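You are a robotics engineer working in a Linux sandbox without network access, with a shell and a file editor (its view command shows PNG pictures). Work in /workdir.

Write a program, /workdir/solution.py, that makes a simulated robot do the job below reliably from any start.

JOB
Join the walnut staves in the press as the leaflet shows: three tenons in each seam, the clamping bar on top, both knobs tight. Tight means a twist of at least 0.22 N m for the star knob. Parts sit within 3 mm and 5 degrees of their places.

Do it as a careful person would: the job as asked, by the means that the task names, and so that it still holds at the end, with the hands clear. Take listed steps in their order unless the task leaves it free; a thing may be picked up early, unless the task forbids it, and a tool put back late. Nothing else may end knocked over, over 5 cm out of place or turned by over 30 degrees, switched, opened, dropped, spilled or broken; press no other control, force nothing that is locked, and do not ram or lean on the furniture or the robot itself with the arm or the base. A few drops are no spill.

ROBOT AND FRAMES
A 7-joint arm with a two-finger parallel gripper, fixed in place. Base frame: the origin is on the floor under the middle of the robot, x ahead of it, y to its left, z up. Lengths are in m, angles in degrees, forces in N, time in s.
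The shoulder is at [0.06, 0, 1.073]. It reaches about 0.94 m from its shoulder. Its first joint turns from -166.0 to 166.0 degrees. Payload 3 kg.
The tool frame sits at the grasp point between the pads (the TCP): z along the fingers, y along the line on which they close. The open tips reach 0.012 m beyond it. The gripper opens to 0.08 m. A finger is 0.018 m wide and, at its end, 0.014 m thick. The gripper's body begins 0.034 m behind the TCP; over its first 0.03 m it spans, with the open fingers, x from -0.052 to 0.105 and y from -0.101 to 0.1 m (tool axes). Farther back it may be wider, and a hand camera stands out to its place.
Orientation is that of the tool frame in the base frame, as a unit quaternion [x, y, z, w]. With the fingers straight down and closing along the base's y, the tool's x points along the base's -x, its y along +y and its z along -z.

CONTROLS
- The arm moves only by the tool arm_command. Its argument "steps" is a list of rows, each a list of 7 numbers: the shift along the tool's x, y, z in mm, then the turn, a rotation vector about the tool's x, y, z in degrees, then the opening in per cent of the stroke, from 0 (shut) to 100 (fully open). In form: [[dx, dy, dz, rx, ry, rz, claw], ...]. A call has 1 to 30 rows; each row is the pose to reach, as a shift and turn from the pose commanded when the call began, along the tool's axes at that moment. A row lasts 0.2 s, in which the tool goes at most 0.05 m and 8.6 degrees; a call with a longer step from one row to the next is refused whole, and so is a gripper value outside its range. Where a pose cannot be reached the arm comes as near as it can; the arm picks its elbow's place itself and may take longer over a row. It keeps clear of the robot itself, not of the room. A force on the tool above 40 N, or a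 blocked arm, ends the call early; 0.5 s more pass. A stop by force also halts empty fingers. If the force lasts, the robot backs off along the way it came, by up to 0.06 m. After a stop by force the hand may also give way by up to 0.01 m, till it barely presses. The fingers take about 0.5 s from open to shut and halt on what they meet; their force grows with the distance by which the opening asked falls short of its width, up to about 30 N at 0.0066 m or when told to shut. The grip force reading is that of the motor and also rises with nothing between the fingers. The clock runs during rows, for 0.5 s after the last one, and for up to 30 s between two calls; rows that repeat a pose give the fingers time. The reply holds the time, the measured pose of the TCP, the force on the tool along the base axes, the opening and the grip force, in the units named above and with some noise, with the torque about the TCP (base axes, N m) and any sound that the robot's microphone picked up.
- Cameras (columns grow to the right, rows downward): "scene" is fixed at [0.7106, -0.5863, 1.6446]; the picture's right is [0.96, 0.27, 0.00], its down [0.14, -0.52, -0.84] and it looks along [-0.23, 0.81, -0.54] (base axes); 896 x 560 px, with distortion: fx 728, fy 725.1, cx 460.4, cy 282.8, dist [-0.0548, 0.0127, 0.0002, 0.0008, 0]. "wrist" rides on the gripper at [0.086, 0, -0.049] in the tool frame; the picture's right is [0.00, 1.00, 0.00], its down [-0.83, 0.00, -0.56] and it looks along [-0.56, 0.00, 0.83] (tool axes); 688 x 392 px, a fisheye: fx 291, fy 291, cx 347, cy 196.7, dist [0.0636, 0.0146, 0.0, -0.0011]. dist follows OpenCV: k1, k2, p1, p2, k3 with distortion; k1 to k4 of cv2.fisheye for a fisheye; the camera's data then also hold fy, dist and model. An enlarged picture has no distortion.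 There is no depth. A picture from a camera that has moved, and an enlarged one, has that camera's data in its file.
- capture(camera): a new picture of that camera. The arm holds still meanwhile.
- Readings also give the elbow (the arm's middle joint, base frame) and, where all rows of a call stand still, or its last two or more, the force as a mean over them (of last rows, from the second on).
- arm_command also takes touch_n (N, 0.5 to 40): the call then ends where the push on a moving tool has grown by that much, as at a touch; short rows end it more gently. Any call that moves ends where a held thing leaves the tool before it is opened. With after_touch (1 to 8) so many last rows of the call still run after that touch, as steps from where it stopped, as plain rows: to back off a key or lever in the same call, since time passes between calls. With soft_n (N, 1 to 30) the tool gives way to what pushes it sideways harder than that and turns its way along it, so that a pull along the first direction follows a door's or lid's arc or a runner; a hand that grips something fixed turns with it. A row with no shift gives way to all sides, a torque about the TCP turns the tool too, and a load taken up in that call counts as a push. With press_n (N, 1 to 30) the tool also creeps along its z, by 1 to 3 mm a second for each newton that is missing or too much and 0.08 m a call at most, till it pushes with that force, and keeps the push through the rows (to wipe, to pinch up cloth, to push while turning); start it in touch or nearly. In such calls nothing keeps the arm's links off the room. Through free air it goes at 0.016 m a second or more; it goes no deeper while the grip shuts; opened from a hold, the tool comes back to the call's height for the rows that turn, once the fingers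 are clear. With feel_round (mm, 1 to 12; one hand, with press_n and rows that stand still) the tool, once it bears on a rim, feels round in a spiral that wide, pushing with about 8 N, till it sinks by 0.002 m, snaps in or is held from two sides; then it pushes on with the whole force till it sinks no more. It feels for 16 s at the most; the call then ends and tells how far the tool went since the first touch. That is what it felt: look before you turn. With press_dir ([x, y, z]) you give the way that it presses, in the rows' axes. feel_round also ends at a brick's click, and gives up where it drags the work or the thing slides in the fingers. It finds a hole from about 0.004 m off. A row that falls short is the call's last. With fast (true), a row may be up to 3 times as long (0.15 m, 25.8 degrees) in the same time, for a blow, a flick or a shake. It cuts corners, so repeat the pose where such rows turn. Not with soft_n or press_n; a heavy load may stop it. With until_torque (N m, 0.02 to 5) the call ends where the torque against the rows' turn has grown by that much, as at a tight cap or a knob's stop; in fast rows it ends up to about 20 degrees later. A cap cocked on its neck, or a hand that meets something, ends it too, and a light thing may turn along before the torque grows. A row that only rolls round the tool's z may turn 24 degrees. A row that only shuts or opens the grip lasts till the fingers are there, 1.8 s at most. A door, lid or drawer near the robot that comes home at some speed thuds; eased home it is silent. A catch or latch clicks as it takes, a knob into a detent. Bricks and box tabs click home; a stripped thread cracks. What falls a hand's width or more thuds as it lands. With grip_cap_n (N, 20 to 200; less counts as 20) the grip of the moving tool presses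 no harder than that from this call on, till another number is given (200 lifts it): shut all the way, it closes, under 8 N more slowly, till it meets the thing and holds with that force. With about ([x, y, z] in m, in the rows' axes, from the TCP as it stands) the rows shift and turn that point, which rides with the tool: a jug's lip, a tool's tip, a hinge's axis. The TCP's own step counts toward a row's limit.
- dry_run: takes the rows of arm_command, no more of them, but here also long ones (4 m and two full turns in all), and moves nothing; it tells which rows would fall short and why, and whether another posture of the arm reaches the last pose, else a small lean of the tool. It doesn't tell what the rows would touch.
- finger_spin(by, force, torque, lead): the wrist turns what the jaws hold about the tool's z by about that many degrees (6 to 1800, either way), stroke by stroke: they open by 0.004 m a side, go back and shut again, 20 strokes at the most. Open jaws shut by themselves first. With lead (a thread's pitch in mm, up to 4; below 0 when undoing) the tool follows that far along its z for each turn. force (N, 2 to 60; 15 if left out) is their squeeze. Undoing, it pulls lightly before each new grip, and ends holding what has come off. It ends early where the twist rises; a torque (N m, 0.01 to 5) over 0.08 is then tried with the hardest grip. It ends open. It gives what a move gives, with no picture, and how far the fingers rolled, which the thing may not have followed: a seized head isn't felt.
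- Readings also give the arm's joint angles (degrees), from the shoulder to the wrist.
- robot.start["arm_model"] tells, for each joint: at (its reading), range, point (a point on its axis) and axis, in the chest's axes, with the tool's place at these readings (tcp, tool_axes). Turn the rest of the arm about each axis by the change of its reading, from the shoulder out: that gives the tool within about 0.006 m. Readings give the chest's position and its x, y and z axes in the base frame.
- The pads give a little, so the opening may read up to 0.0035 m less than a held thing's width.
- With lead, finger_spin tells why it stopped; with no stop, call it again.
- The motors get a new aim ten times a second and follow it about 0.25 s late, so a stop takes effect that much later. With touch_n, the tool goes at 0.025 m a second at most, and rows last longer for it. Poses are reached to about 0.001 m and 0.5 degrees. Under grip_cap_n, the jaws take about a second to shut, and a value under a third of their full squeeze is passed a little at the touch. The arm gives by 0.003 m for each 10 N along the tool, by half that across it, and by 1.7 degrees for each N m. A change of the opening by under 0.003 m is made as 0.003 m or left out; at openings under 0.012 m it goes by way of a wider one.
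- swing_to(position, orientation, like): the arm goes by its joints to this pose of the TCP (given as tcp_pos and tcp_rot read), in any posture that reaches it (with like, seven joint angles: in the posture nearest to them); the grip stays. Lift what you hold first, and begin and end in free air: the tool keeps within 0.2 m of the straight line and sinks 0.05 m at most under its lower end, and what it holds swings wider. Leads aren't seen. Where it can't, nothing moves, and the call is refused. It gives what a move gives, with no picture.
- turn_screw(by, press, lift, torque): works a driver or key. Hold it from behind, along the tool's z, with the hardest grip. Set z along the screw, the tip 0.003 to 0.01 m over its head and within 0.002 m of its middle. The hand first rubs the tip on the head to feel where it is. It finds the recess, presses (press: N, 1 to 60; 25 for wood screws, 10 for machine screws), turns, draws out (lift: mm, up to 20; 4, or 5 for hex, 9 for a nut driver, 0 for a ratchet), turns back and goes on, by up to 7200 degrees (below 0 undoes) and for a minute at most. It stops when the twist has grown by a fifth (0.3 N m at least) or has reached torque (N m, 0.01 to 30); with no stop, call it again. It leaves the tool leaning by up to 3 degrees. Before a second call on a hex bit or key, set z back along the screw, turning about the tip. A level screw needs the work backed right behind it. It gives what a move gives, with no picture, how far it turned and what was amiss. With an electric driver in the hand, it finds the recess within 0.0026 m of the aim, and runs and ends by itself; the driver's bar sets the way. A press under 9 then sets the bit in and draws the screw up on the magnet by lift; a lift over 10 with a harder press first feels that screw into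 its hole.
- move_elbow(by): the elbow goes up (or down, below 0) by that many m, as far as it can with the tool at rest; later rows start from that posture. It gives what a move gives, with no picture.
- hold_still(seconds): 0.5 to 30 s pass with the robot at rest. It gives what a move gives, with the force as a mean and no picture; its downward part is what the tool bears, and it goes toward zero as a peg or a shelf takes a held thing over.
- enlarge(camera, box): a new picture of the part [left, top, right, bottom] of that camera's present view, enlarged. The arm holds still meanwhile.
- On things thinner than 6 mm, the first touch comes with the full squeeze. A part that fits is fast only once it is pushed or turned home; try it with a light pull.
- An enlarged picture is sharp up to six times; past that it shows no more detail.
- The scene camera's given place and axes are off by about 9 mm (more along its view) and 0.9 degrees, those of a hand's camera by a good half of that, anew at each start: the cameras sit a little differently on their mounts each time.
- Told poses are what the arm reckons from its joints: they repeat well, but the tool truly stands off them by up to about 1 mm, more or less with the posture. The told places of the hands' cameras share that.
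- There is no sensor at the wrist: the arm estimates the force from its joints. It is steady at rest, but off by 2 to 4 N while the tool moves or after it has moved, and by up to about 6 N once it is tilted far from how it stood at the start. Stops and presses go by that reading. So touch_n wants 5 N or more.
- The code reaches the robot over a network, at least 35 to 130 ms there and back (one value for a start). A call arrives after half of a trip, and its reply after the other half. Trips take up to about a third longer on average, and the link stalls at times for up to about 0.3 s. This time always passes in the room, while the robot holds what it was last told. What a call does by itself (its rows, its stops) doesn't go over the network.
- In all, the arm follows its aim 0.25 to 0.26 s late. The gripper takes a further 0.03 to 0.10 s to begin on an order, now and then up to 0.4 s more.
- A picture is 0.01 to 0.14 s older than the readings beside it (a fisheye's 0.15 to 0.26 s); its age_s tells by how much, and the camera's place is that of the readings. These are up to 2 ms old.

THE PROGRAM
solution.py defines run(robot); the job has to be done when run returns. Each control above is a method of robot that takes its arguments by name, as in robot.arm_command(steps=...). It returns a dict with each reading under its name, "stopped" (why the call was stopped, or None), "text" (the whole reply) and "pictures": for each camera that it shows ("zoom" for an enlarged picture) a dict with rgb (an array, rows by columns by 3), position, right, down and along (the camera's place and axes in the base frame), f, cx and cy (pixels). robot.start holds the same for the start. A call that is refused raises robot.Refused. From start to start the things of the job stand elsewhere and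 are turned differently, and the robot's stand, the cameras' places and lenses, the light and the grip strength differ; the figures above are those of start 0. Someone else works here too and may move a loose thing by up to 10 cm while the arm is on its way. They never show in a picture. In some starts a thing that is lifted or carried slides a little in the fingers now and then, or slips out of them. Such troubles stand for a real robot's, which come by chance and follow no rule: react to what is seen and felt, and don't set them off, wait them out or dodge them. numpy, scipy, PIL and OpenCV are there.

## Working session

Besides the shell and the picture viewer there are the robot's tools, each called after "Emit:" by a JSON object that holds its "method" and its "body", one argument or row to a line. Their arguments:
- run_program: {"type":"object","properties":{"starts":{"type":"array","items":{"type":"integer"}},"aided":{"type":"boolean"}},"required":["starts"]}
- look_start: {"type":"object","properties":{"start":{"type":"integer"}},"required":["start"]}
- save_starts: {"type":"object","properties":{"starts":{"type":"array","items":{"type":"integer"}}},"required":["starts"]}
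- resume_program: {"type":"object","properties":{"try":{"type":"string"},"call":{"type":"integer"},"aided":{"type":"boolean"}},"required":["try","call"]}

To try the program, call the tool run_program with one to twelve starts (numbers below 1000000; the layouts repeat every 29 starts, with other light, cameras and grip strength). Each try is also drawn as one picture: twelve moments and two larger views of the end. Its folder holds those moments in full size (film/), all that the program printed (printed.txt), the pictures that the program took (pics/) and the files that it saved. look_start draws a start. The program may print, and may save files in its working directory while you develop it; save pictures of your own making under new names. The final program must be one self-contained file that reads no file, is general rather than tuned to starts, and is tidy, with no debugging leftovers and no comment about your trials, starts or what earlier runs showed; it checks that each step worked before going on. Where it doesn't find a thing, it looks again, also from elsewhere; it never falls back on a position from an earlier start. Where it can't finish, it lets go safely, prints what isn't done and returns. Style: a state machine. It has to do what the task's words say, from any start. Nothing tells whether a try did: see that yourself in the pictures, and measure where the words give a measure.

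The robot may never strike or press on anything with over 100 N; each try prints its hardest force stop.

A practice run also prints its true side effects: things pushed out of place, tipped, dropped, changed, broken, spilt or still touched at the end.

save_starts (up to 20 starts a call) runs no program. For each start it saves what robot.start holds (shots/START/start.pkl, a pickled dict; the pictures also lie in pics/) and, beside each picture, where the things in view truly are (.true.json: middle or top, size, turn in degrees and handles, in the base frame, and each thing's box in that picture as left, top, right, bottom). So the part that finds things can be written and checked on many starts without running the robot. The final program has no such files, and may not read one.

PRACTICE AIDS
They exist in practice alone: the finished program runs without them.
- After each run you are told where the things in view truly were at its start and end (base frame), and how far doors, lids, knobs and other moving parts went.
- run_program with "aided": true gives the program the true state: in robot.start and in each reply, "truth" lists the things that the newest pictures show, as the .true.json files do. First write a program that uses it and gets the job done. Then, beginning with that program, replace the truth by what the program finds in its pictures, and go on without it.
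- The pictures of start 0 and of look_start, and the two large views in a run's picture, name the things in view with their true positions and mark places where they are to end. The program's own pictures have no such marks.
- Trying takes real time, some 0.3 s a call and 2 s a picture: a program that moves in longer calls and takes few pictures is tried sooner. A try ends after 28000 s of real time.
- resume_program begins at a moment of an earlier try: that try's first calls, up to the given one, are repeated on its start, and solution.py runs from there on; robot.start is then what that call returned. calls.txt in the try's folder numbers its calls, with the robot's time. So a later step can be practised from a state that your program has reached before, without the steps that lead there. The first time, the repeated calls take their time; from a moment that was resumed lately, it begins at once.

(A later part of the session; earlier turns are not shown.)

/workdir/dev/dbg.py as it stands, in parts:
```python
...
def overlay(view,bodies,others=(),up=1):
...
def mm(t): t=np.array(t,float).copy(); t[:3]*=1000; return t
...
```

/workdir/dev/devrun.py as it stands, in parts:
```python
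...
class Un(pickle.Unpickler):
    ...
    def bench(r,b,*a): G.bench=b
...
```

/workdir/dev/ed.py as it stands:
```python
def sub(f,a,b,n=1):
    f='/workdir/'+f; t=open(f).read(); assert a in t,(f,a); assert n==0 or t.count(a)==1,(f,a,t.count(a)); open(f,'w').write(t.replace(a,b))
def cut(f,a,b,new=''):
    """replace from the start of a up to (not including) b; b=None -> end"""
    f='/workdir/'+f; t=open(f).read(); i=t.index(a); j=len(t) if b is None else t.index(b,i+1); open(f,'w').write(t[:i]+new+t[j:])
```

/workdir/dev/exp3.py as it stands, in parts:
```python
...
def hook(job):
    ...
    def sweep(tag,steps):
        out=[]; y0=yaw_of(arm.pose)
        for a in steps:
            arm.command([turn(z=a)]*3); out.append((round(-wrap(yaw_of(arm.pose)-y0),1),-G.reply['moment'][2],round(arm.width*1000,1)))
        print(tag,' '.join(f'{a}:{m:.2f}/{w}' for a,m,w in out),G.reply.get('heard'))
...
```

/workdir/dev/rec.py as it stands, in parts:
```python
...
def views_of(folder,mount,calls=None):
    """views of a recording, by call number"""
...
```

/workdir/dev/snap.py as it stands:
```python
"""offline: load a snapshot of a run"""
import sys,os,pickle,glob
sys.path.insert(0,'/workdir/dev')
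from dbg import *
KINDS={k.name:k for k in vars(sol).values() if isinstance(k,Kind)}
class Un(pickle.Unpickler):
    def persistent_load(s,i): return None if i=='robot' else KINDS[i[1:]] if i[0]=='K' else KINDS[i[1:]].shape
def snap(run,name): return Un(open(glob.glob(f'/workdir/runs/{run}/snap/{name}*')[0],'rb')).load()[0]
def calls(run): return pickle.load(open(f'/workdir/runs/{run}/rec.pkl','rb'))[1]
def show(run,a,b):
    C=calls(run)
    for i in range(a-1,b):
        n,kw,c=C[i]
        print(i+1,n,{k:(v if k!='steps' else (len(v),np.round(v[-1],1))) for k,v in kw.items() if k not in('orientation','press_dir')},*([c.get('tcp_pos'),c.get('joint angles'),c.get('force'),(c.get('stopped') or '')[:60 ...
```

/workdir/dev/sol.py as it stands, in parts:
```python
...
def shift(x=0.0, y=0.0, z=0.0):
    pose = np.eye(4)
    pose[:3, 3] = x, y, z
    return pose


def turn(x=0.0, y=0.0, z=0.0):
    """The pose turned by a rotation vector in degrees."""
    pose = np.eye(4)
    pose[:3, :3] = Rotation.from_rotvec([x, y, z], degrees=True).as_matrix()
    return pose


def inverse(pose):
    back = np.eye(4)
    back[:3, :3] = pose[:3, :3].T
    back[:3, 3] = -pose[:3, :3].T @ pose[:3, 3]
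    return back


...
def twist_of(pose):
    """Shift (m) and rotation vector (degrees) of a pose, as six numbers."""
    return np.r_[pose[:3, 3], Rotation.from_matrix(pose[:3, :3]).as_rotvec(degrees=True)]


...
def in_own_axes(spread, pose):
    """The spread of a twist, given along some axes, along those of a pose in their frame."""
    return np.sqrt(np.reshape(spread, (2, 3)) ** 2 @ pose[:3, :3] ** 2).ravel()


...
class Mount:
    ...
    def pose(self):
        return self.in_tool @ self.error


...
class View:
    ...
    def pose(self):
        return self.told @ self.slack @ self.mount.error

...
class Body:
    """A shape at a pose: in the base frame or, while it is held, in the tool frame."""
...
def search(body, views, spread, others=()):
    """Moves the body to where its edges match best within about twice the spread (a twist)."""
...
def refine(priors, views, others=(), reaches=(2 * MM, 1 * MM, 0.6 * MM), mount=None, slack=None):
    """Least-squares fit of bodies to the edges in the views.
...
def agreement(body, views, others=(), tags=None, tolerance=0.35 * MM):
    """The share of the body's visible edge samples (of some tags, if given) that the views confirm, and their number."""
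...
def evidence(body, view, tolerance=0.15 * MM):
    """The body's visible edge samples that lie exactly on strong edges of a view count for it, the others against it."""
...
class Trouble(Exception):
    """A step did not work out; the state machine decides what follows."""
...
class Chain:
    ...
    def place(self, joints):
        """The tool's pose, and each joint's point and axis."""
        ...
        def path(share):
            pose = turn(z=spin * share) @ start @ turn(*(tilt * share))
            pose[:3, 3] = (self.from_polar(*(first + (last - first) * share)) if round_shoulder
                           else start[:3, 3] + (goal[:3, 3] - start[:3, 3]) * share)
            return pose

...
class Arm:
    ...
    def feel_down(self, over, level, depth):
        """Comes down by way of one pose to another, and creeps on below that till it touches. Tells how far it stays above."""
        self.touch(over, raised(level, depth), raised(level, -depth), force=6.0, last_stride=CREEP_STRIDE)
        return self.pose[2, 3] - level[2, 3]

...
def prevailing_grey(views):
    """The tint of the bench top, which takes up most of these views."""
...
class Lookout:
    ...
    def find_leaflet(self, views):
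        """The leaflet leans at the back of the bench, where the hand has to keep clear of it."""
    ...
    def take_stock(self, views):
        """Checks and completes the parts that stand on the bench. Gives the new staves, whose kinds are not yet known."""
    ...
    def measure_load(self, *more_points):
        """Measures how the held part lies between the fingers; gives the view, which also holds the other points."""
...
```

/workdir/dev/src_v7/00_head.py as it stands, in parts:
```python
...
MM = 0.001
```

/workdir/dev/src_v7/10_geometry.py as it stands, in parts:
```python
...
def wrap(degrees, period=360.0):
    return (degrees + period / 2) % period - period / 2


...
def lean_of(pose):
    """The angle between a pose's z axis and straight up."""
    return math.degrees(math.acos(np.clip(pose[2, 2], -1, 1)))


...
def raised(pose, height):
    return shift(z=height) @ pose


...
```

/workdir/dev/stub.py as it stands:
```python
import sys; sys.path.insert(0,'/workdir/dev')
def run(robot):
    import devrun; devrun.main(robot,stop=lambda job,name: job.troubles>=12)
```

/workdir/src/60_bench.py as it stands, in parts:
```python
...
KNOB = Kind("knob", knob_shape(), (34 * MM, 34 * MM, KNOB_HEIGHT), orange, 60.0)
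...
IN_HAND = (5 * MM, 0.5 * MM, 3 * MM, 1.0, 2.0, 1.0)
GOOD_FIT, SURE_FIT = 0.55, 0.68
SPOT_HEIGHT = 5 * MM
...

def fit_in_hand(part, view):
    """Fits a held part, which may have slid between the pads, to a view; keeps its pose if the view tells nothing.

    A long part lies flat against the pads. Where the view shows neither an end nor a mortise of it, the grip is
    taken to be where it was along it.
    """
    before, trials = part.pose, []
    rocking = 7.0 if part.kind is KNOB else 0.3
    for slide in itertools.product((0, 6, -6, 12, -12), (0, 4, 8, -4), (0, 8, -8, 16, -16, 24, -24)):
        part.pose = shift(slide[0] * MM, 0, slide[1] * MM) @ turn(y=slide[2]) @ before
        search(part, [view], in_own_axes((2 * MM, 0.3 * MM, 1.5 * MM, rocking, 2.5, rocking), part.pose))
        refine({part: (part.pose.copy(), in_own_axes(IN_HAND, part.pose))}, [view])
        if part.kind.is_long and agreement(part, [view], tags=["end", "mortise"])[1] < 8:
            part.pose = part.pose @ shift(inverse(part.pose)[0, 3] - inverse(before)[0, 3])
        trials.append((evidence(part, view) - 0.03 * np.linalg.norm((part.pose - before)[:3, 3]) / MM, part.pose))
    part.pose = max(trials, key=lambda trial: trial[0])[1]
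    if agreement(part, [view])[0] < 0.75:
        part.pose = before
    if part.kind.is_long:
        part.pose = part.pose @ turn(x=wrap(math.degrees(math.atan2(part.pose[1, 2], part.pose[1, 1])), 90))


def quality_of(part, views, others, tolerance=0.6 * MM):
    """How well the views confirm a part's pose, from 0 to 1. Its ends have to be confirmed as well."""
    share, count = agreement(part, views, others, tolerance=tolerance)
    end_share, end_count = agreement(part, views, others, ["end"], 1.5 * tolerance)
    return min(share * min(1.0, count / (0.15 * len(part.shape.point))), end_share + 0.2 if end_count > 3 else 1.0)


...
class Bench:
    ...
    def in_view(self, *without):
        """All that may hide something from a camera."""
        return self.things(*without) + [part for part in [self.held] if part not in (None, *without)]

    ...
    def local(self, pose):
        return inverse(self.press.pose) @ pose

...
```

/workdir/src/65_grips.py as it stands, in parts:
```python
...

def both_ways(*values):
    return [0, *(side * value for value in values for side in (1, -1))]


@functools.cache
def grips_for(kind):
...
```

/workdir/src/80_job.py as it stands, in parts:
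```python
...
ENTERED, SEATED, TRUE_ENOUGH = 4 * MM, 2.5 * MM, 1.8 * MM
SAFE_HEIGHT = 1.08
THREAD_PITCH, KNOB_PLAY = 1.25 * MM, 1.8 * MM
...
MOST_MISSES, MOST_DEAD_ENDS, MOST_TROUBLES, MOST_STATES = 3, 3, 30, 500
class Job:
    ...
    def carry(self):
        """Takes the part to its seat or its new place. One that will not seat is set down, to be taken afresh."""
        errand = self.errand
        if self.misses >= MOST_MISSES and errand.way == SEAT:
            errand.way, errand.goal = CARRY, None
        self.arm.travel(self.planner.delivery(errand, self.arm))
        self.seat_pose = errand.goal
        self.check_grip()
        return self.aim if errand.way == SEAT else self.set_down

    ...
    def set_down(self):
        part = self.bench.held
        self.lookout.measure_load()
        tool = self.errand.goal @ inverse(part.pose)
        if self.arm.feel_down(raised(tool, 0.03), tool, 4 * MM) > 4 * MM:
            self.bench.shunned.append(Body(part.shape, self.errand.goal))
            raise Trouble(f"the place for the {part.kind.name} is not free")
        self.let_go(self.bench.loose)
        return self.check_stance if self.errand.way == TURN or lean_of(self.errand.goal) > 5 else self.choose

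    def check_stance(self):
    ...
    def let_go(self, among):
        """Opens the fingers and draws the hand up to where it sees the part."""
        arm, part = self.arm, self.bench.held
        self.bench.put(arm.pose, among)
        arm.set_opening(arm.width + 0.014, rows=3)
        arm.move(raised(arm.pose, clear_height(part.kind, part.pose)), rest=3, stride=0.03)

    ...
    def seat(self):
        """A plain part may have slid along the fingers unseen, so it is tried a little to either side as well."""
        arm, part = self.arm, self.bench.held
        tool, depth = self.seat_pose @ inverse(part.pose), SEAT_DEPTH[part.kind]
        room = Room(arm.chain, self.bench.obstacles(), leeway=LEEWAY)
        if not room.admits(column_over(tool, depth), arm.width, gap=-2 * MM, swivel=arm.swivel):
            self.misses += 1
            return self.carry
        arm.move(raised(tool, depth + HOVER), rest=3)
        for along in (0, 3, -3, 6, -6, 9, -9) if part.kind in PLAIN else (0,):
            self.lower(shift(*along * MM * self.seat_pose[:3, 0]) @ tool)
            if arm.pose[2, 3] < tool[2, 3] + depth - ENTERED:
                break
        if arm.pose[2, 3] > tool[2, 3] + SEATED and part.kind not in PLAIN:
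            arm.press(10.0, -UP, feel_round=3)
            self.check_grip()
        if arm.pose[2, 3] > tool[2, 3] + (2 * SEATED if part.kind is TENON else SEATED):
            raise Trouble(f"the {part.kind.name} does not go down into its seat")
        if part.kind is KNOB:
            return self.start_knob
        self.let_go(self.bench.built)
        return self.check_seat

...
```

```bash
cd /workdir; W=200 dev/lg 040_start160 410 500 | grep -v "stop:" | head -90; ls dev/*.py; cat dev/t_load.py; cat dev/devmore.py
```

```text
[410 801s] rack [348.5 -60.1 7.2 0.1 -0.1 145.7] [(0.91), (0.98), (0.96), (0.87), (0.88), (0.96), (0.93), (0.93), (0.97)]
[410 801s] choose
[410 801s] errand carry knob Face at [-42.7 168.8 5.4 0 0 -20.1] lean0 o0 slant0 l0 sw0 m1.0 cost0.0 -> [240.3 189 4.8 0 0 0]
[410 801s] cpu 16s
[410 801s] approach
[414 827s] confirm True [-41.8 168.1 5.2 0 0 -20] 0.99
[414 827s] grasp
[415 831s] touch [0.1 -0.1 0.2 0.1 -0.2 -0.2] F [2.1, 2.8, 1.3] w 0.0508
[416 832s] lift
[417 834s] check_load
[418 834s] load None [0.34 0.22 -0.24 -0.22 -0.2 -0.4] [0.98 163] w 0.0369
[418 834s] carry
[418 834s] deliver carry [240.3 189 4.8 0 0 0] lean 0 slant 0 sw -25.0 miny 0
[422 844s] set_down
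[423 844s] load None [0.47 0.19 -0.18 -0.31 -0.32 -0.22] [0.99 164] w 0.0369
[424 850s] touch [0.4 -0.6 -4.2 0 -0.4 -0.1] F [0.4, 1.8, 0.6] w 0.0369
[426 854s] choose
[426 854s] errand carry knob Face at [112.6 115 4.7 0 0 -14.3] lean0 o0 slant0 l0 sw-25 m1.0 cost0.0 -> [162.6 201.6 4.9 -0.1 0 -14.3]
[426 854s] cpu 11s
[426 854s] approach
[436 876s] confirm True [113.7 113.9 5 0 0 -14.5] 0.99
[436 876s] grasp
[437 880s] touch [-0.3 -0.4 -0.4 -0.2 -0.1 0.1] F [2.8, 3.5, 2.6] w 0.0508
[438 882s] lift
[439 884s] check_load
[440 884s] load None [0.51 0.17 -0.21 0.17 -0.23 -0.18] [0.97 166] w 0.0372
[440 884s] carry
[440 884s] deliver carry [162.6 201.6 4.9 -0.1 0 -14.3] lean 0 slant 0 sw 0.0 miny 0
[445 893s] set_down
[446 893s] load None [0.56 0.14 -0.19 0.09 -0.18 0.02] [0.97 167] w 0.0372
[447 900s] touch [-0.5 0.1 -3.9 -0.3 0.2 0.2] F [2.7, 3.7, 1.0] w 0.0372
[449 904s] choose
[449 904s] errand carry bar Face at [20.8 -124.6 3.7 0.1 0.2 176.1] lean0 o0 slant0 l0 sw0 m1.0 cost0.0 -> [30.8 -141.9 4.2 0 0.1 176.1]
[449 904s] approach
[452 912s] confirm True [22.3 -125.1 4.1 0.2 0.2 176] 1.0
[452 912s] grasp
[453 918s] touch [0.6 0.1 -0.6 -0.1 -0.1 0] F [1.5, 1.5, 0.4] w 0.0462
[454 920s] lift
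[455 921s] check_load
[456 921s] load None [0.55 -0.21 -0.95 0 0.12 0.01] [1 64] w 0.0319
[456 921s] carry
[456 921s] deliver carry [30.8 -141.9 4.2 0 0.1 176.1] lean 0 slant 0 sw 0.0 miny -142.0
[458 927s] set_down
[459 927s] load None [0.55 -0.23 -0.93 0 0.11 0] [1 65] w 0.0319
[460 933s] touch [0.1 -0.1 -3.6 0.2 -0.1 0.1] F [3.0, 1.6, 0.9] w 0.0319
[462 936s] choose
[462 936s] errand seat first outer stave Face at [-254 -78.8 38 0.3 0.3 103.3] lean0 o0 slant0 l0 sw0 m1.0 cost0.0 -> [0 0 56 0 0 0]
[462 936s] approach
[467 948s] confirm True [-253.8 -79.2 37.8 0.3 0.3 103.3] 1.0
[467 948s] grasp
[468 953s] touch [0.5 -0.3 0.1 -0.4 0.2 -0.3] F [2.2, 1.7, 1.4] w 0.0378
[469 955s] lift
[470 956s] check_load
[471 956s] load None [-0.45 -0.45 0 0 0.23 -0.26] [0.29 86] w 0.0236
[471 956s] carry
[471 956s] deliver seat [0 0 56 0 0 0] lean 0 slant 0 sw 0.0 miny -170.0
[473 966s] aim
[474 966s] load None [-6.33 -0.58 2.76 0.03 -17.17 -0.17] [1 6] w 0.0236
[474 966s] seat
[476 971s] touch [-7.8 0.3 -30.9 0.2 0 0.1] F [5.6, -3.4, -1.5] w 0.0236
[477 974s] press {'rows': 12} [1.6 -0.2 28.4 0 0 -0.1] F [1.5, -8.3, 12.4] w 0.0236
[478 991s] press {'feel_round': 3} [1.4 -0.3 28.3 0.8 -0.2 -1.4] F [-5.1, 1.3, 10.0] w 0.0239
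[478 991s] TROUBLE seat the first outer stave does not go down into its seat
[478 991s] recover
[479 994s] touch [3.5 -2.1 1.8 0.6 0.2 1] F [1.4, 2.3, -2.6] w 0.0236
[479 994s] check_load
[480 994s] load None [-6.29 -0.63 1.79 0.03 -17.92 -0.17] [1 8] w 0.0236
[480 994s] carry
[480 994s] deliver seat [0 0 56 0 0 0] lean 0 slant 18 sw 0.0 miny 0
[482 998s] aim
[483 998s] load None [-5.72 -0.68 -0.44 0.05 -18.42 -0.29] [0.78 18] w 0.0236
[483 998s] seat
[485 1002s] touch [-11.5 -0.2 -33.9 0.1 0 0.2] F [3.0, 2.6, -0.6] w 0.0236
[486 1005s] press {'rows': 12} [-0.2 0.2 32.7 0.1 0.1 -0.1] F [-0.1, -1.3, 13.0] w 0.0236
[487 1014s] press {'feel_round': 3} [0.9 -0.9 25.5 0.1 -1.1 0.4] F [0.5, 0.7, -1.8] w 0.0236
[487 1014s] TROUBLE seat the first outer stave does not go down into its seat
[487 1014s] recover
[488 1017s] touch [0.5 0 0.6 0 0 0] F [1.6, 0.2, -0.6] w 0.0236
[488 1017s] check_load
[489 1017s] load None [-5.72 -0.68 -0.44 0.05 -18.42 -0.29] [0.71 17] w 0.0236
[489 1017s] carry
[489 1017s] deliver seat [0 0 56 0 0 0] lean 0 slant 18 sw 0.0 miny 0
[491 1021s] TROUBLE carry the arm was stopped: stopped in row 4: the force on the tool passed its limit at 40 N (the readings are from after the stop); the commanded pose is now the measured one
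[491 1021s] recover
[492 1024s] touch [0 0.5 0.1 0 0.1 0] F [3.0, 1.8, -3.6] w 0.0236
[492 1024s] check_load
[493 1024s] load None [-13.96 -0.71 -2.81 0.02 -18.4 -0.13] [0.91 23] w 0.0236
[493 1024s] carry
[493 1024s] deliver carry [-9.3 79.7 38 -0.1 0 -0.1] lean 0 slant 18 sw 0.0 miny 0
[495 1029s] set_down
dev/base0.py
dev/cal.py
dev/col.py
dev/common.py
dev/dbg.py
dev/devmore.py
dev/devrun.py
dev/dims.py
dev/ed.py
dev/exp1.py
dev/exp2.py
dev/exp3.py
dev/layouts.py
dev/layouts2.py
dev/leaf.py
dev/meas0.py
dev/meas1.py
dev/meas2.py
dev/meas3.py
dev/mo.py
dev/mont.py
dev/rec.py
dev/show1.py
dev/show2.py
dev/show3.py
dev/slides.py
dev/snap.py
dev/sol.py
dev/solution_031.py
dev/stats.py
dev/stats2.py
dev/stub.py
dev/stub_bar.py
dev/t_col.py
dev/t_col2.py
dev/t_fall.py
dev/t_fall_dbg.py
dev/t_fallen.py
dev/t_flat.py
dev/t_hand.py
dev/t_hand2.py
dev/t_hand3.py
dev/t_load.py
dev/t_patch.py
dev/t_plan.py
dev/t_side.py
dev/t_snapfall.py
dev/t_survey.py
dev/t_why.py
import sys,re; sys.path.insert(0,'/workdir/dev')
from snap import *
import rec
cases=[]
for run in sys.argv[1:]:
    fs=sorted((int(os.path.basename(f).split('_')[0]),f) for f in glob.glob(f'runs/{run}/snap/*_check_load.pkl'))
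    js=[(n,Un(open(f,'rb')).load()[0]) for n,f in fs]; js=[(n,j) for n,j in js if j.bench.held.kind is TENON and isinstance(j.errand.grip,FaceGrip)][:3]
    V=rec.views_of('runs/'+run,js[0][1].eyes.mount,[n+1 for n,_ in js])
    cases+=[(run,j.bench.held,V[n+1]) for n,j in js if n+1 in V]
for t,w,c in ((8,21.6,1.3),(8,21.4,1.3),(8,21.3,1.3),(8,21.2,1.3),(8.05,21.4,1.3),(8.05,21.4,1.33),(8,21.5,1.35)):
    sol.TENON_THICKNESS,sol.TENON_WIDTH,sol.TENON_CHAMFER=t*MM,w*MM,c*MM; shape=sol.tenon_shape(); out=[]
    for run,p,v in cases:
        q=Part(TENON,p.pose.copy()); q.held=True; q.shape=shape
        search(q,[v],in_own_axes((2*MM,0.3*MM,1.5*MM,0.3,2.5,0.3),q.pose)); refine({q:(q.pose.copy(),in_own_axes(IN_HAND,q.pose))},[v])
        out.append([*(q.pose-p.pose)[:3,3]*1000,twist_of(q.pose@inverse(p.pose))[4],agreement(q,[v],tolerance=0.1*MM)[0]])
    print(t,w,c,np.round(np.median(out,0),2),np.round(np.std(out,0),2),len(out))
"""deliberate drops for testing the recovery: dev/drops.json = {start: {step: [share, roll, pitch]}}"""
import os,json,re
from sol import *
def install(dr):
    G=dr.G; m=re.search(r'start(\d+)',os.getcwd()); plan=json.load(open('/workdir/dev/drops.json')).get(m.group(1),{}) if m else {}
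    travel=Arm.travel
    if 'true' in plan: dr.sol.TRUE_ENOUGH=plan['true']*MM
    def w(arm,route):
        job=G.job; b=job.bench; done=job.__dict__.setdefault('dropped',set())
        step=b and str(len(b.built))
        if route and b and b.held and job.errand.way==SEAT and step in plan and step not in done and route.poses:
            done.add(step); share,roll,pitch=plan[step]; k=max(1,int(share*len(route.poses)))
            travel(arm,Route(route.hub,route.poses[:k],[],route.poses[k-1],0.0))
            here=arm.pose; room=Room(arm.chain,b.obstacles())
            for f in (1,-1,0.6,-0.6,0):
                t=here@turn(x=roll*f,y=pitch*f)
                if room.admits(straight(here,t) if f else [t],0.08,b.held,gap=0.003): break
            f and arm.move(t,rest=2)
            dr.log('DROP',b.held.kind.name,dr.loc(arm.pose@b.held.pose),f)
            arm.set_opening(min(0.08,arm.width+0.03),rows=4); arm.set_opening(0.0,rows=3); f and arm.move(here)
            return travel(arm,Route(here,route.poses[k-1:],[],route.goal,route.swivel))
        return travel(arm,route)
    Arm.travel=w
```

```bash
cd /workdir; cat > /tmp/c.py <<'E'
import sys; sys.path.insert(0,'/workdir/dev')
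from snap import *
import rec,time
job=snap('040_start160','470_check_load'); B=job.bench; part=B.held; before=part.pose.copy()
V=rec.views_of('runs/040_start160',job.eyes.mount,[471,474,480])
ims=[]
for n,view in V.items():
    tr=[]; t=time.time()
    for slide in itertools.product((0,6,-6,12,-12,18,-18,24,-24),range(-4,30,4),(0,8,-8,16,-16,24,-24,32,-32)):
        part.pose=shift(slide[0]*MM,0,slide[1]*MM)@turn(y=slide[2])@before
        search(part,[view],in_own_axes((2*MM,0.3*MM,1.5*MM,0.3,2.5,0.3),part.pose))
        refine({part:(part.pose.copy(),in_own_axes(IN_HAND,part.pose))},[view])
        tr.append((evidence(part,view),part.pose,agreement(part,[view])))
    tr.sort(key=lambda t:-t[0]); print(n,time.time()-t)
    for e,p,a in tr[:4]: print(round(e,2),mm(twist_of(p@inverse(before))).round(1),np.round(a,2))
    part.pose=tr[0][1]; ims.append(cv2.resize(overlay(view,[part]),(800,456)))
cv2.imwrite('/tmp/o.png',np.hstack(ims[:2]))
E
python3 /tmp/c.py
```

```text
471 6.678037643432617
5.39 [-0.4 -0.7 25.7  0.1 -0.4 -0.3] [  1. 145.]
5.39 [-0.4 -0.7 25.7  0.2 -0.4 -0.3] [  1. 145.]
5.38 [-0.4 -0.7 25.7  0.2 -0.4 -0.3] [  1. 145.]
5.38 [-0.4 -0.7 25.7  0.2 -0.4 -0.3] [  1. 145.]
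474 6.86049747467041
5.59 [-0.1 -0.5 25.6 -0.4  1.  -0.2] [  1. 151.]
5.58 [-0.2 -0.5 25.6 -0.3  1.  -0.2] [  1. 151.]
5.57 [-0.2 -0.6 25.7 -0.2  1.  -0.2] [  0.99 151.  ]
5.57 [-0.2 -0.6 25.7 -0.1  1.  -0.2] [  0.99 151.  ]
480 7.351614236831665
5.99 [ 5.9 -0.4 25.3 -0.9 15.6 -0.7] [  0.97 146.  ]
5.98 [ 5.9 -0.4 25.3 -0.9 15.6 -0.7] [  0.97 146.  ]
4.56 [ 1.6 -0.5 26.8 -0.4 15.8 -0.8] [  0.9 145. ]
3.23 [ 7.5 -0.  23.9 -0.2 15.9 -0.6] [  0.78 134.  ]
```

View /tmp/o.png

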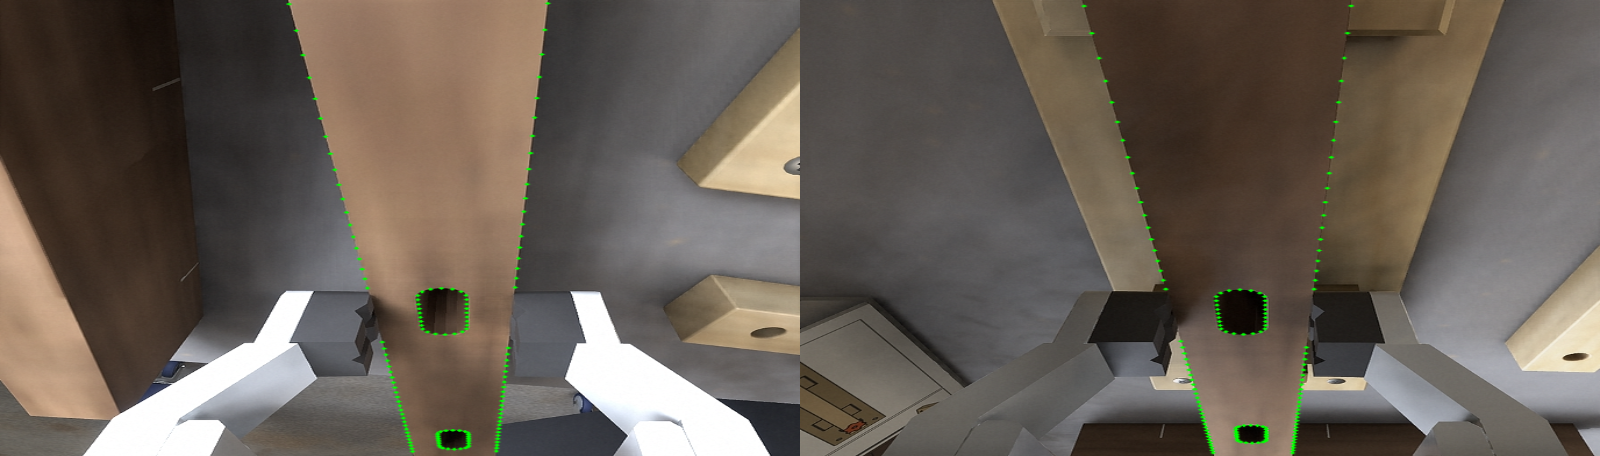

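```bash
cd /workdir; cat > /tmp/e.py <<'E'
from ed import *
f='src/60_bench.py'
cut(f,'def fit_in_hand(part, view):','def quality_of(','''def fit_in_hand(part, view):
    """Fits a held part, which may have slid between the pads, to a view; keeps its pose if the view tells nothing.

    A long part lies flat against the pads. Where the view shows neither an end nor a mortise of it, the grip is
    taken to be where it was along it.
    """
    before, trials = part.pose, []
    rocking = 7.0 if part.kind is KNOB else 0.3
    for drops in ((0, 4, 8, -4), (12, 16, 20, 24, 28, -8, -12, -16, -20)):
        for along, drop, swing in itertools.product(both_ways(6, 12), drops, both_ways(8, 16, 24)):
            part.pose = shift(along * MM, 0, drop * MM) @ turn(y=swing) @ before
            search(part, [view], in_own_axes((2 * MM, 0.3 * MM, 1.5 * MM, rocking, 2.5, rocking), part.pose))
            refine({part: (part.pose.copy(), in_own_axes(IN_HAND, part.pose))}, [view])
            if part.kind.is_long and agreement(part, [view], tags=["end", "mortise"])[1] < 8:
                part.pose = part.pose @ shift(inverse(part.pose)[0, 3] - inverse(before)[0, 3])
            trials.append((evidence(part, view) - 0.03 * np.linalg.norm((part.pose - before)[:3, 3]) / MM, part.pose))
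        part.pose = max(trials, key=lambda trial: trial[0])[1]
        share, count = agreement(part, [view])
        if share > 0.9 and count > FEWEST_IN_HAND:
            break
    if share < 0.75 or count <= FEWEST_IN_HAND:
        part.pose = before
    if part.kind.is_long:
        part.pose = part.pose @ turn(x=wrap(math.degrees(math.atan2(part.pose[1, 2], part.pose[1, 1])), 90))


''')
sub(f,'GOOD_FIT, SURE_FIT = 0.55, 0.68','GOOD_FIT, SURE_FIT, FEWEST_IN_HAND = 0.55, 0.68, 24')
f='src/65_grips.py'
sub(f,'''def both_ways(*values):
    return [0, *(side * value for value in values for side in (1, -1))]


''','')
f='src/80_job.py'
sub(f,'''        """Takes the part to its seat or its new place. One that will not seat is set down, to be taken afresh."""
        errand = self.errand
        if self.misses >= MOST_MISSES and errand.way == SEAT:
''','''        """Takes the part to its seat or its new place.

        One that will not seat, or has slid down to the fingertips, is set down to be taken afresh.
        """
        errand = self.errand
        slid = errand.part.kind.is_long and (errand.part.pose - inverse(errand.grip.hold))[2, 3] > MOST_SLIDE
        if errand.way == SEAT and (slid or self.misses >= MOST_MISSES):
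''')
sub(f,'SAFE_HEIGHT = 1.08','SAFE_HEIGHT, MOST_SLIDE = 1.08, 12 * MM')
sub(f,'''        part = self.bench.held
        self.lookout.measure_load()
        tool = self.errand.goal @ inverse(part.pose)
        if self.arm.feel_down(raised(tool, 0.03), tool, 4 * MM) > 4 * MM:
            self.bench.shunned.append(Body(part.shape, self.errand.goal))
            raise Trouble(f"the place for the {part.kind.name} is not free")
        self.let_go(self.bench.loose)
        return self.check_stance if self.errand.way == TURN or lean_of(self.errand.goal) > 5 else self.choose
''','''        """A part that touches too early at one place after another hangs lower than it is thought to."""
        part, goal = self.bench.held, self.errand.goal
        self.lookout.measure_load()
        tool = goal @ inverse(part.pose)
        early = self.arm.feel_down(raised(tool, 0.03), tool, 4 * MM) > 4 * MM
        if early and self.misses < 2 * MOST_MISSES:
            self.bench.shunned.append(Body(part.shape, goal))
            raise Trouble(f"the place for the {part.kind.name} is not free")
        self.let_go(self.bench.loose)
        return self.check_stance if early or self.errand.way == TURN or lean_of(goal) > 5 else self.choose
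''')
E
PYTHONPATH=dev python3 /tmp/e.py; cat src/10_geometry.py src/00_head.py; grep -h " load " runs/0[34]*/log.txt | sed 's/.*\] \[ *\([0-9.]*\) *\([0-9.]*\) *\] w.*/\1 \2/' | awk '{n++; if($2<40) a++; if($2<25) b++; if($1<0.9) c++; if ($1<0.75) d++} END{print n,a,b,c,d}'; grep -H " load " runs/0[34]*/log.txt | awk '{l=$0; sub(/.*\] \[ */,"",l); split(l,q,/[ \]]+/); if (q[2]+0<40 || q[1]+0<0.85) print}' | sed 's/  */ /g' | cut -c1-150 | grep -v start160 | head -50
```

```text
# ---------------------------------------------------------------- poses

UP = np.array([0.0, 0.0, 1.0])


def unit(v):
    v = np.asarray(v, float)
    return v / np.maximum(np.linalg.norm(v, axis=-1, keepdims=True), 1e-12)


def wrap(degrees, period=360.0):
    return (degrees + period / 2) % period - period / 2


def shift(x=0.0, y=0.0, z=0.0):
    pose = np.eye(4)
    pose[:3, 3] = x, y, z
    return pose


def turn(x=0.0, y=0.0, z=0.0):
    """The pose turned by a rotation vector in degrees."""
    pose = np.eye(4)
    pose[:3, :3] = Rotation.from_rotvec([x, y, z], degrees=True).as_matrix()
    return pose


def inverse(pose):
    back = np.eye(4)
    back[:3, :3] = pose[:3, :3].T
    back[:3, 3] = -pose[:3, :3].T @ pose[:3, 3]
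    return back


def apply(pose, points):
    return np.asarray(points, float) @ pose[:3, :3].T + pose[:3, 3]


def twist_of(pose):
    """Shift (m) and rotation vector (degrees) of a pose, as six numbers."""
    return np.r_[pose[:3, 3], Rotation.from_matrix(pose[:3, :3]).as_rotvec(degrees=True)]


def from_twist(twist):
    return shift(*twist[:3]) @ turn(*twist[3:])


def in_own_axes(spread, pose):
    """The spread of a twist, given along some axes, along those of a pose in their frame."""
    return np.sqrt(np.reshape(spread, (2, 3)) ** 2 @ pose[:3, :3] ** 2).ravel()


def yaw_of(pose):
    return math.degrees(math.atan2(pose[1, 0], pose[0, 0]))


def heading_of(tool):
    """The yaw of a tool that points downward, told by the line of its fingers, so that it holds at any pitch."""
    return math.degrees(math.atan2(tool[0, 1], -tool[1, 1]))


def lean_of(pose):
    """The angle between a pose's z axis and straight up."""
    return math.degrees(math.acos(np.clip(pose[2, 2], -1, 1)))


def upright(x, y, z, yaw):
    return shift(x, y, z) @ turn(z=yaw)


def raised(pose, height):
    return shift(z=height) @ pose


def at_height(pose, z):
    return raised(pose, z - pose[2, 3])


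FINGERS_DOWN = turn(x=180)
"""Joins four walnut staves in the press, with three tenons in each seam, the bar and two knobs.

Every part is found by fitting its edges to enlarged pictures of the wrist camera, whose mount is
calibrated on the press. A state machine fetches, carries, seats and checks one part after the other.
Lengths are in metres and angles in degrees; a pose is a 4 x 4 matrix.
"""
import collections
import functools
import itertools
import math

import cv2
import numpy as np
from scipy.optimize import least_squares
from scipy.spatial.transform import Rotation

MM = 0.001


1025 21 21 25 10
runs/030_start15/log.txt:[224 488s] load False [-0.04 2.13 -1.23 0.64 0.04 -0.24] [ 0.55 88. ] w 0.0197
runs/030_start6/log.txt:[757 1406s] load False [ 0.14 2.64 2.2 -0.29 -0.18 1.08] [ 0.6 87. ] w 0.0202
runs/030_start8/log.txt:[246 514s] load True [-0.27 2.31 5.23 3. 1.4 2.01] [ 0.81 104. ] w 0.0204
runs/030_start8/log.txt:[249 520s] load True [-0.28 2.42 5.47 2.31 1.35 2.94] [ 0.8 104. ] w 0.0204
runs/030_start8/log.txt:[540 1102s] load False [-0.32 -0.37 0.14 0.1 0.04 -0. ] [ 0.49 102. ] w 0.0204
runs/030_start8/log.txt:[549 1115s] load False [-0.32 -0.37 0.14 0.1 0.04 -0. ] [ 0.38 102. ] w 0.0204
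```

```bash
cd /workdir; cat > /tmp/e.py <<'E'
from ed import *
sub('src/10_geometry.py','''def shift(x=0.0''','''def both_ways(*values):
    return [0, *(side * value for value in values for side in (1, -1))]


def shift(x=0.0''')
sub('src/60_bench.py','0.55, 0.68, 24','0.55, 0.68, 35')
sub('src/80_job.py','for along in (0, 3, -3, 6, -6, 9, -9) if','for along in both_ways(3, 6, 9) if')
sub('src/20_shapes.py','for a in','for a in') if False else None
E
PYTHONPATH=dev python3 /tmp/e.py; ./build.sh; cat src/20_shapes.py | sed -n 1,97p; cat > /tmp/c.py <<'E'
import sys; sys.path.insert(0,'/workdir/dev')
from snap import *
import rec,time
job=snap('040_start160','470_check_load'); B=job.bench; part=B.held; before=part.pose.copy()
V=rec.views_of('runs/040_start160',job.eyes.mount,[471,474,480])
for n,view in V.items():
    t=time.time(); fit_in_hand(part,view); print(n,time.time()-t,mm(twist_of(part.pose@inverse(before))).round(1),agreement(part,[view]))
job=snap('040_start160','19_survey'); B=job.bench
V=rec.views_of('runs/040_start160',job.eyes.mount,range(20,38)); views=list(V.values())
job.eyes.mount.grey=prevailing_grey(views)
job.lookout.find_leaflet(views); t=time.time()
job.lookout.take_stock(views); print(time.time()-t)
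for p in B.loose: print(p.kind.name,mm(twist_of(B.local(p.pose))),quality_of(p,views,B.in_view(p),MM))
E
python3 /tmp/c.py
```

```text
# ---------------------------------------------------------------- the parts' shapes


class Shape:
    """Edge samples of a part, in its own frame, and boxes that stand for its bulk."""

    def __init__(self):
        self.point, self.tangent, self.face_a, self.face_b = (np.zeros((0, 3)) for _ in range(4))
        self.round, self.weight, self.tag = np.zeros(0), np.zeros(0), np.zeros(0, "U12")
        self.solids = np.zeros((0, 2, 3))

    @property
    def radius(self):
        return float(np.linalg.norm(self.point, axis=1).max())

    def bulk(self):
        """Boxes that enclose the part."""
        return np.array([[self.point.min(axis=0), self.point.max(axis=0)]])

    def add(self, point, tangent, face_a, face_b, weight=1.0, tag="", round_by=0.0):
        fields = dict(point=point, tangent=tangent, face_a=face_a, face_b=face_b, weight=weight, tag=tag, round=round_by)
        for name, value in fields.items():
            old = getattr(self, name)
            setattr(self, name, np.concatenate([old, np.broadcast_to(value, (len(point), *old.shape[1:]))]))

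    def line(self, start, end, face_a, face_b, spacing, **how):
        """An edge between two faces, given by their normals."""
        start, end = np.array(start, float), np.array(end, float)
        count = max(2, int(np.linalg.norm(end - start) / spacing + 0.37))
        share = (np.arange(count) + 1.0) / (count + 1)
        self.add(start + share[:, None] * (end - start), unit(end - start), face_a, face_b, **how)

    def loop(self, outline, z, face, wall=None, **how):
        """A closed curve of (x, y) points at a height, between a face (None: an upright one) and a chamfer.

        wall is 1 for a chamfer that faces up, -1 for one that faces down, and None at a hole's rim.
        """
        points = np.column_stack([outline, np.full(len(outline), z)])
        tangent = unit(np.roll(points, -1, axis=0) - np.roll(points, 1, axis=0))
        outward = np.cross(tangent, UP)
        self.add(points, tangent, outward if face is None else face, face if wall is None else unit(outward + wall * UP), **how)

    def column(self, x, y, low, high, radius, spacing, outward=(0, 0, 0), **how):
        """The two outlines of an upright cylinder, or of the half of it that faces outward."""
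        for side in (1, -1):
            self.line((x, y, low), (x, y, high), outward, outward, spacing, round_by=side * radius, **how)

    def solid(self, low, high, inset=0.3 * MM):
        box = np.array([np.minimum(low, high) + inset, np.maximum(low, high) - inset])
        self.solids = np.concatenate([self.solids, box[None]])

    def box(self, low, high, spacing, foot=1.0, bevel=0.0, **how):
        """A box's twelve edges; foot weighs the four lowest ones."""
        corners, axes = np.array([low, high], float), np.eye(3)
        weight = how.pop("weight", 1.0)
        for a, b, c in ((0, 1, 2), (1, 2, 0), (2, 0, 1)):
            for i, j in itertools.product((0, 1), repeat=2):
                ends = corners.copy()
                ends[:, b], ends[:, c] = corners[i, b], corners[j, c]
                face_a, face_b = axes[b] * (2 * i - 1), axes[c] * (2 * j - 1)
                lowest = face_a[2] + face_b[2] < 0
                if foot or not lowest:
                    self.line(*(ends - bevel * (face_a + face_b)), face_a, face_b, spacing,
                              weight=weight * (foot if lowest else 1), **how)
        self.solid(low, high, 0.3 * MM + bevel)

    def beam(self, length, width, height, **how):
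        """A long box below the origin. Only its ends tell where it lies along its length, so they count for more."""
        self.box((-length / 2, -width / 2, -height), (length / 2, width / 2, 0), 4 * MM, foot=0.5, **how)
        ends = np.abs(self.tangent[:, 0]) < 0.5
        self.tag[ends] = "end"
        self.weight[ends] *= 3

    def facing(self, eye):
        """The samples that face an eye, and where they are."""
        sight = unit(eye - self.point)
        sideways = unit(np.cross(self.tangent, sight)) * np.sign(self.round)[:, None]
        sharp = np.maximum(np.sum(self.face_a * sight, axis=1), np.sum(self.face_b * sight, axis=1)) > 0.08
        index = np.flatnonzero(np.where(self.round == 0, sharp, np.sum(sideways * self.face_a, axis=1) >= 0))
        return index, (self.point + sideways * np.abs(self.round)[:, None])[index]


def circle(radius, count, x=0.0, y=0.0):
    angle = np.arange(count) * 2 * np.pi / count
    return np.column_stack([x + radius * np.cos(angle), y + radius * np.sin(angle)])


def stadium(length, width, count, x=0.0, y=0.0):
    """An oblong with round ends, along x; count points to each end and side."""
    half, radius = (length - width) / 2, width / 2
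    angle = (np.arange(count) + 0.5) * np.pi / count - np.pi / 2
    end = np.column_stack([half + radius * np.cos(angle), radius * np.sin(angle)])
    side = np.column_stack([half - 2 * half * (np.arange(count) + 0.5) / count, np.full(count, radius)])
    return np.vstack([end, side, -end, -side]) + [x, y]


471 4.104705572128296 [-0.4 -0.5 25.7 -0.4 -0.4 -0.3] (np.float64(1.0), np.int64(145))
474 1.6657567024230957 [-0.1 -0.5 25.6 -0.4  1.  -0.2] (np.float64(1.0), np.int64(151))
480 1.9135746955871582 [ 5.9 -0.6 25.3 -0.5 15.6 -0.8] (np.float64(0.9936708860759493), np.int64(146))
3.77579402923584
last outer stave [ 327.988 -207.689   37.587   -0.104   -0.004  173.704] 1.0
last outer stave [-333.108  -40.382   38.47     0.035    0.127   90.783] 0.9986244841815681
last outer stave [-253.856  -79.009   38.352    0.056    0.088  103.358] 0.9964788732394366
last outer stave [-464.91   -49.455   37.913    0.118   -0.053   51.513] 0.9969442322383499
bar [  21.016 -124.712    3.894    0.21     0.025  176.112] 0.9949874686716792
knob [-42.789 169.01    5.011   0.001  -0.    -20.474] 0.8715846994535521
knob [112.642 114.804   4.814   0.004  -0.    -14.619] 0.8508634222919939
```

```bash
cd /workdir; cp -r src dev/src_v8; sed -i 's/for a, b, c in ((0, 1, 2), (1, 2, 0), (2, 0, 1)):/for b, c in ((1, 2), (2, 0), (0, 1)):/' src/20_shapes.py; ./build.sh; cp dev/stub.py solution.py
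```

```text
(no output)
```

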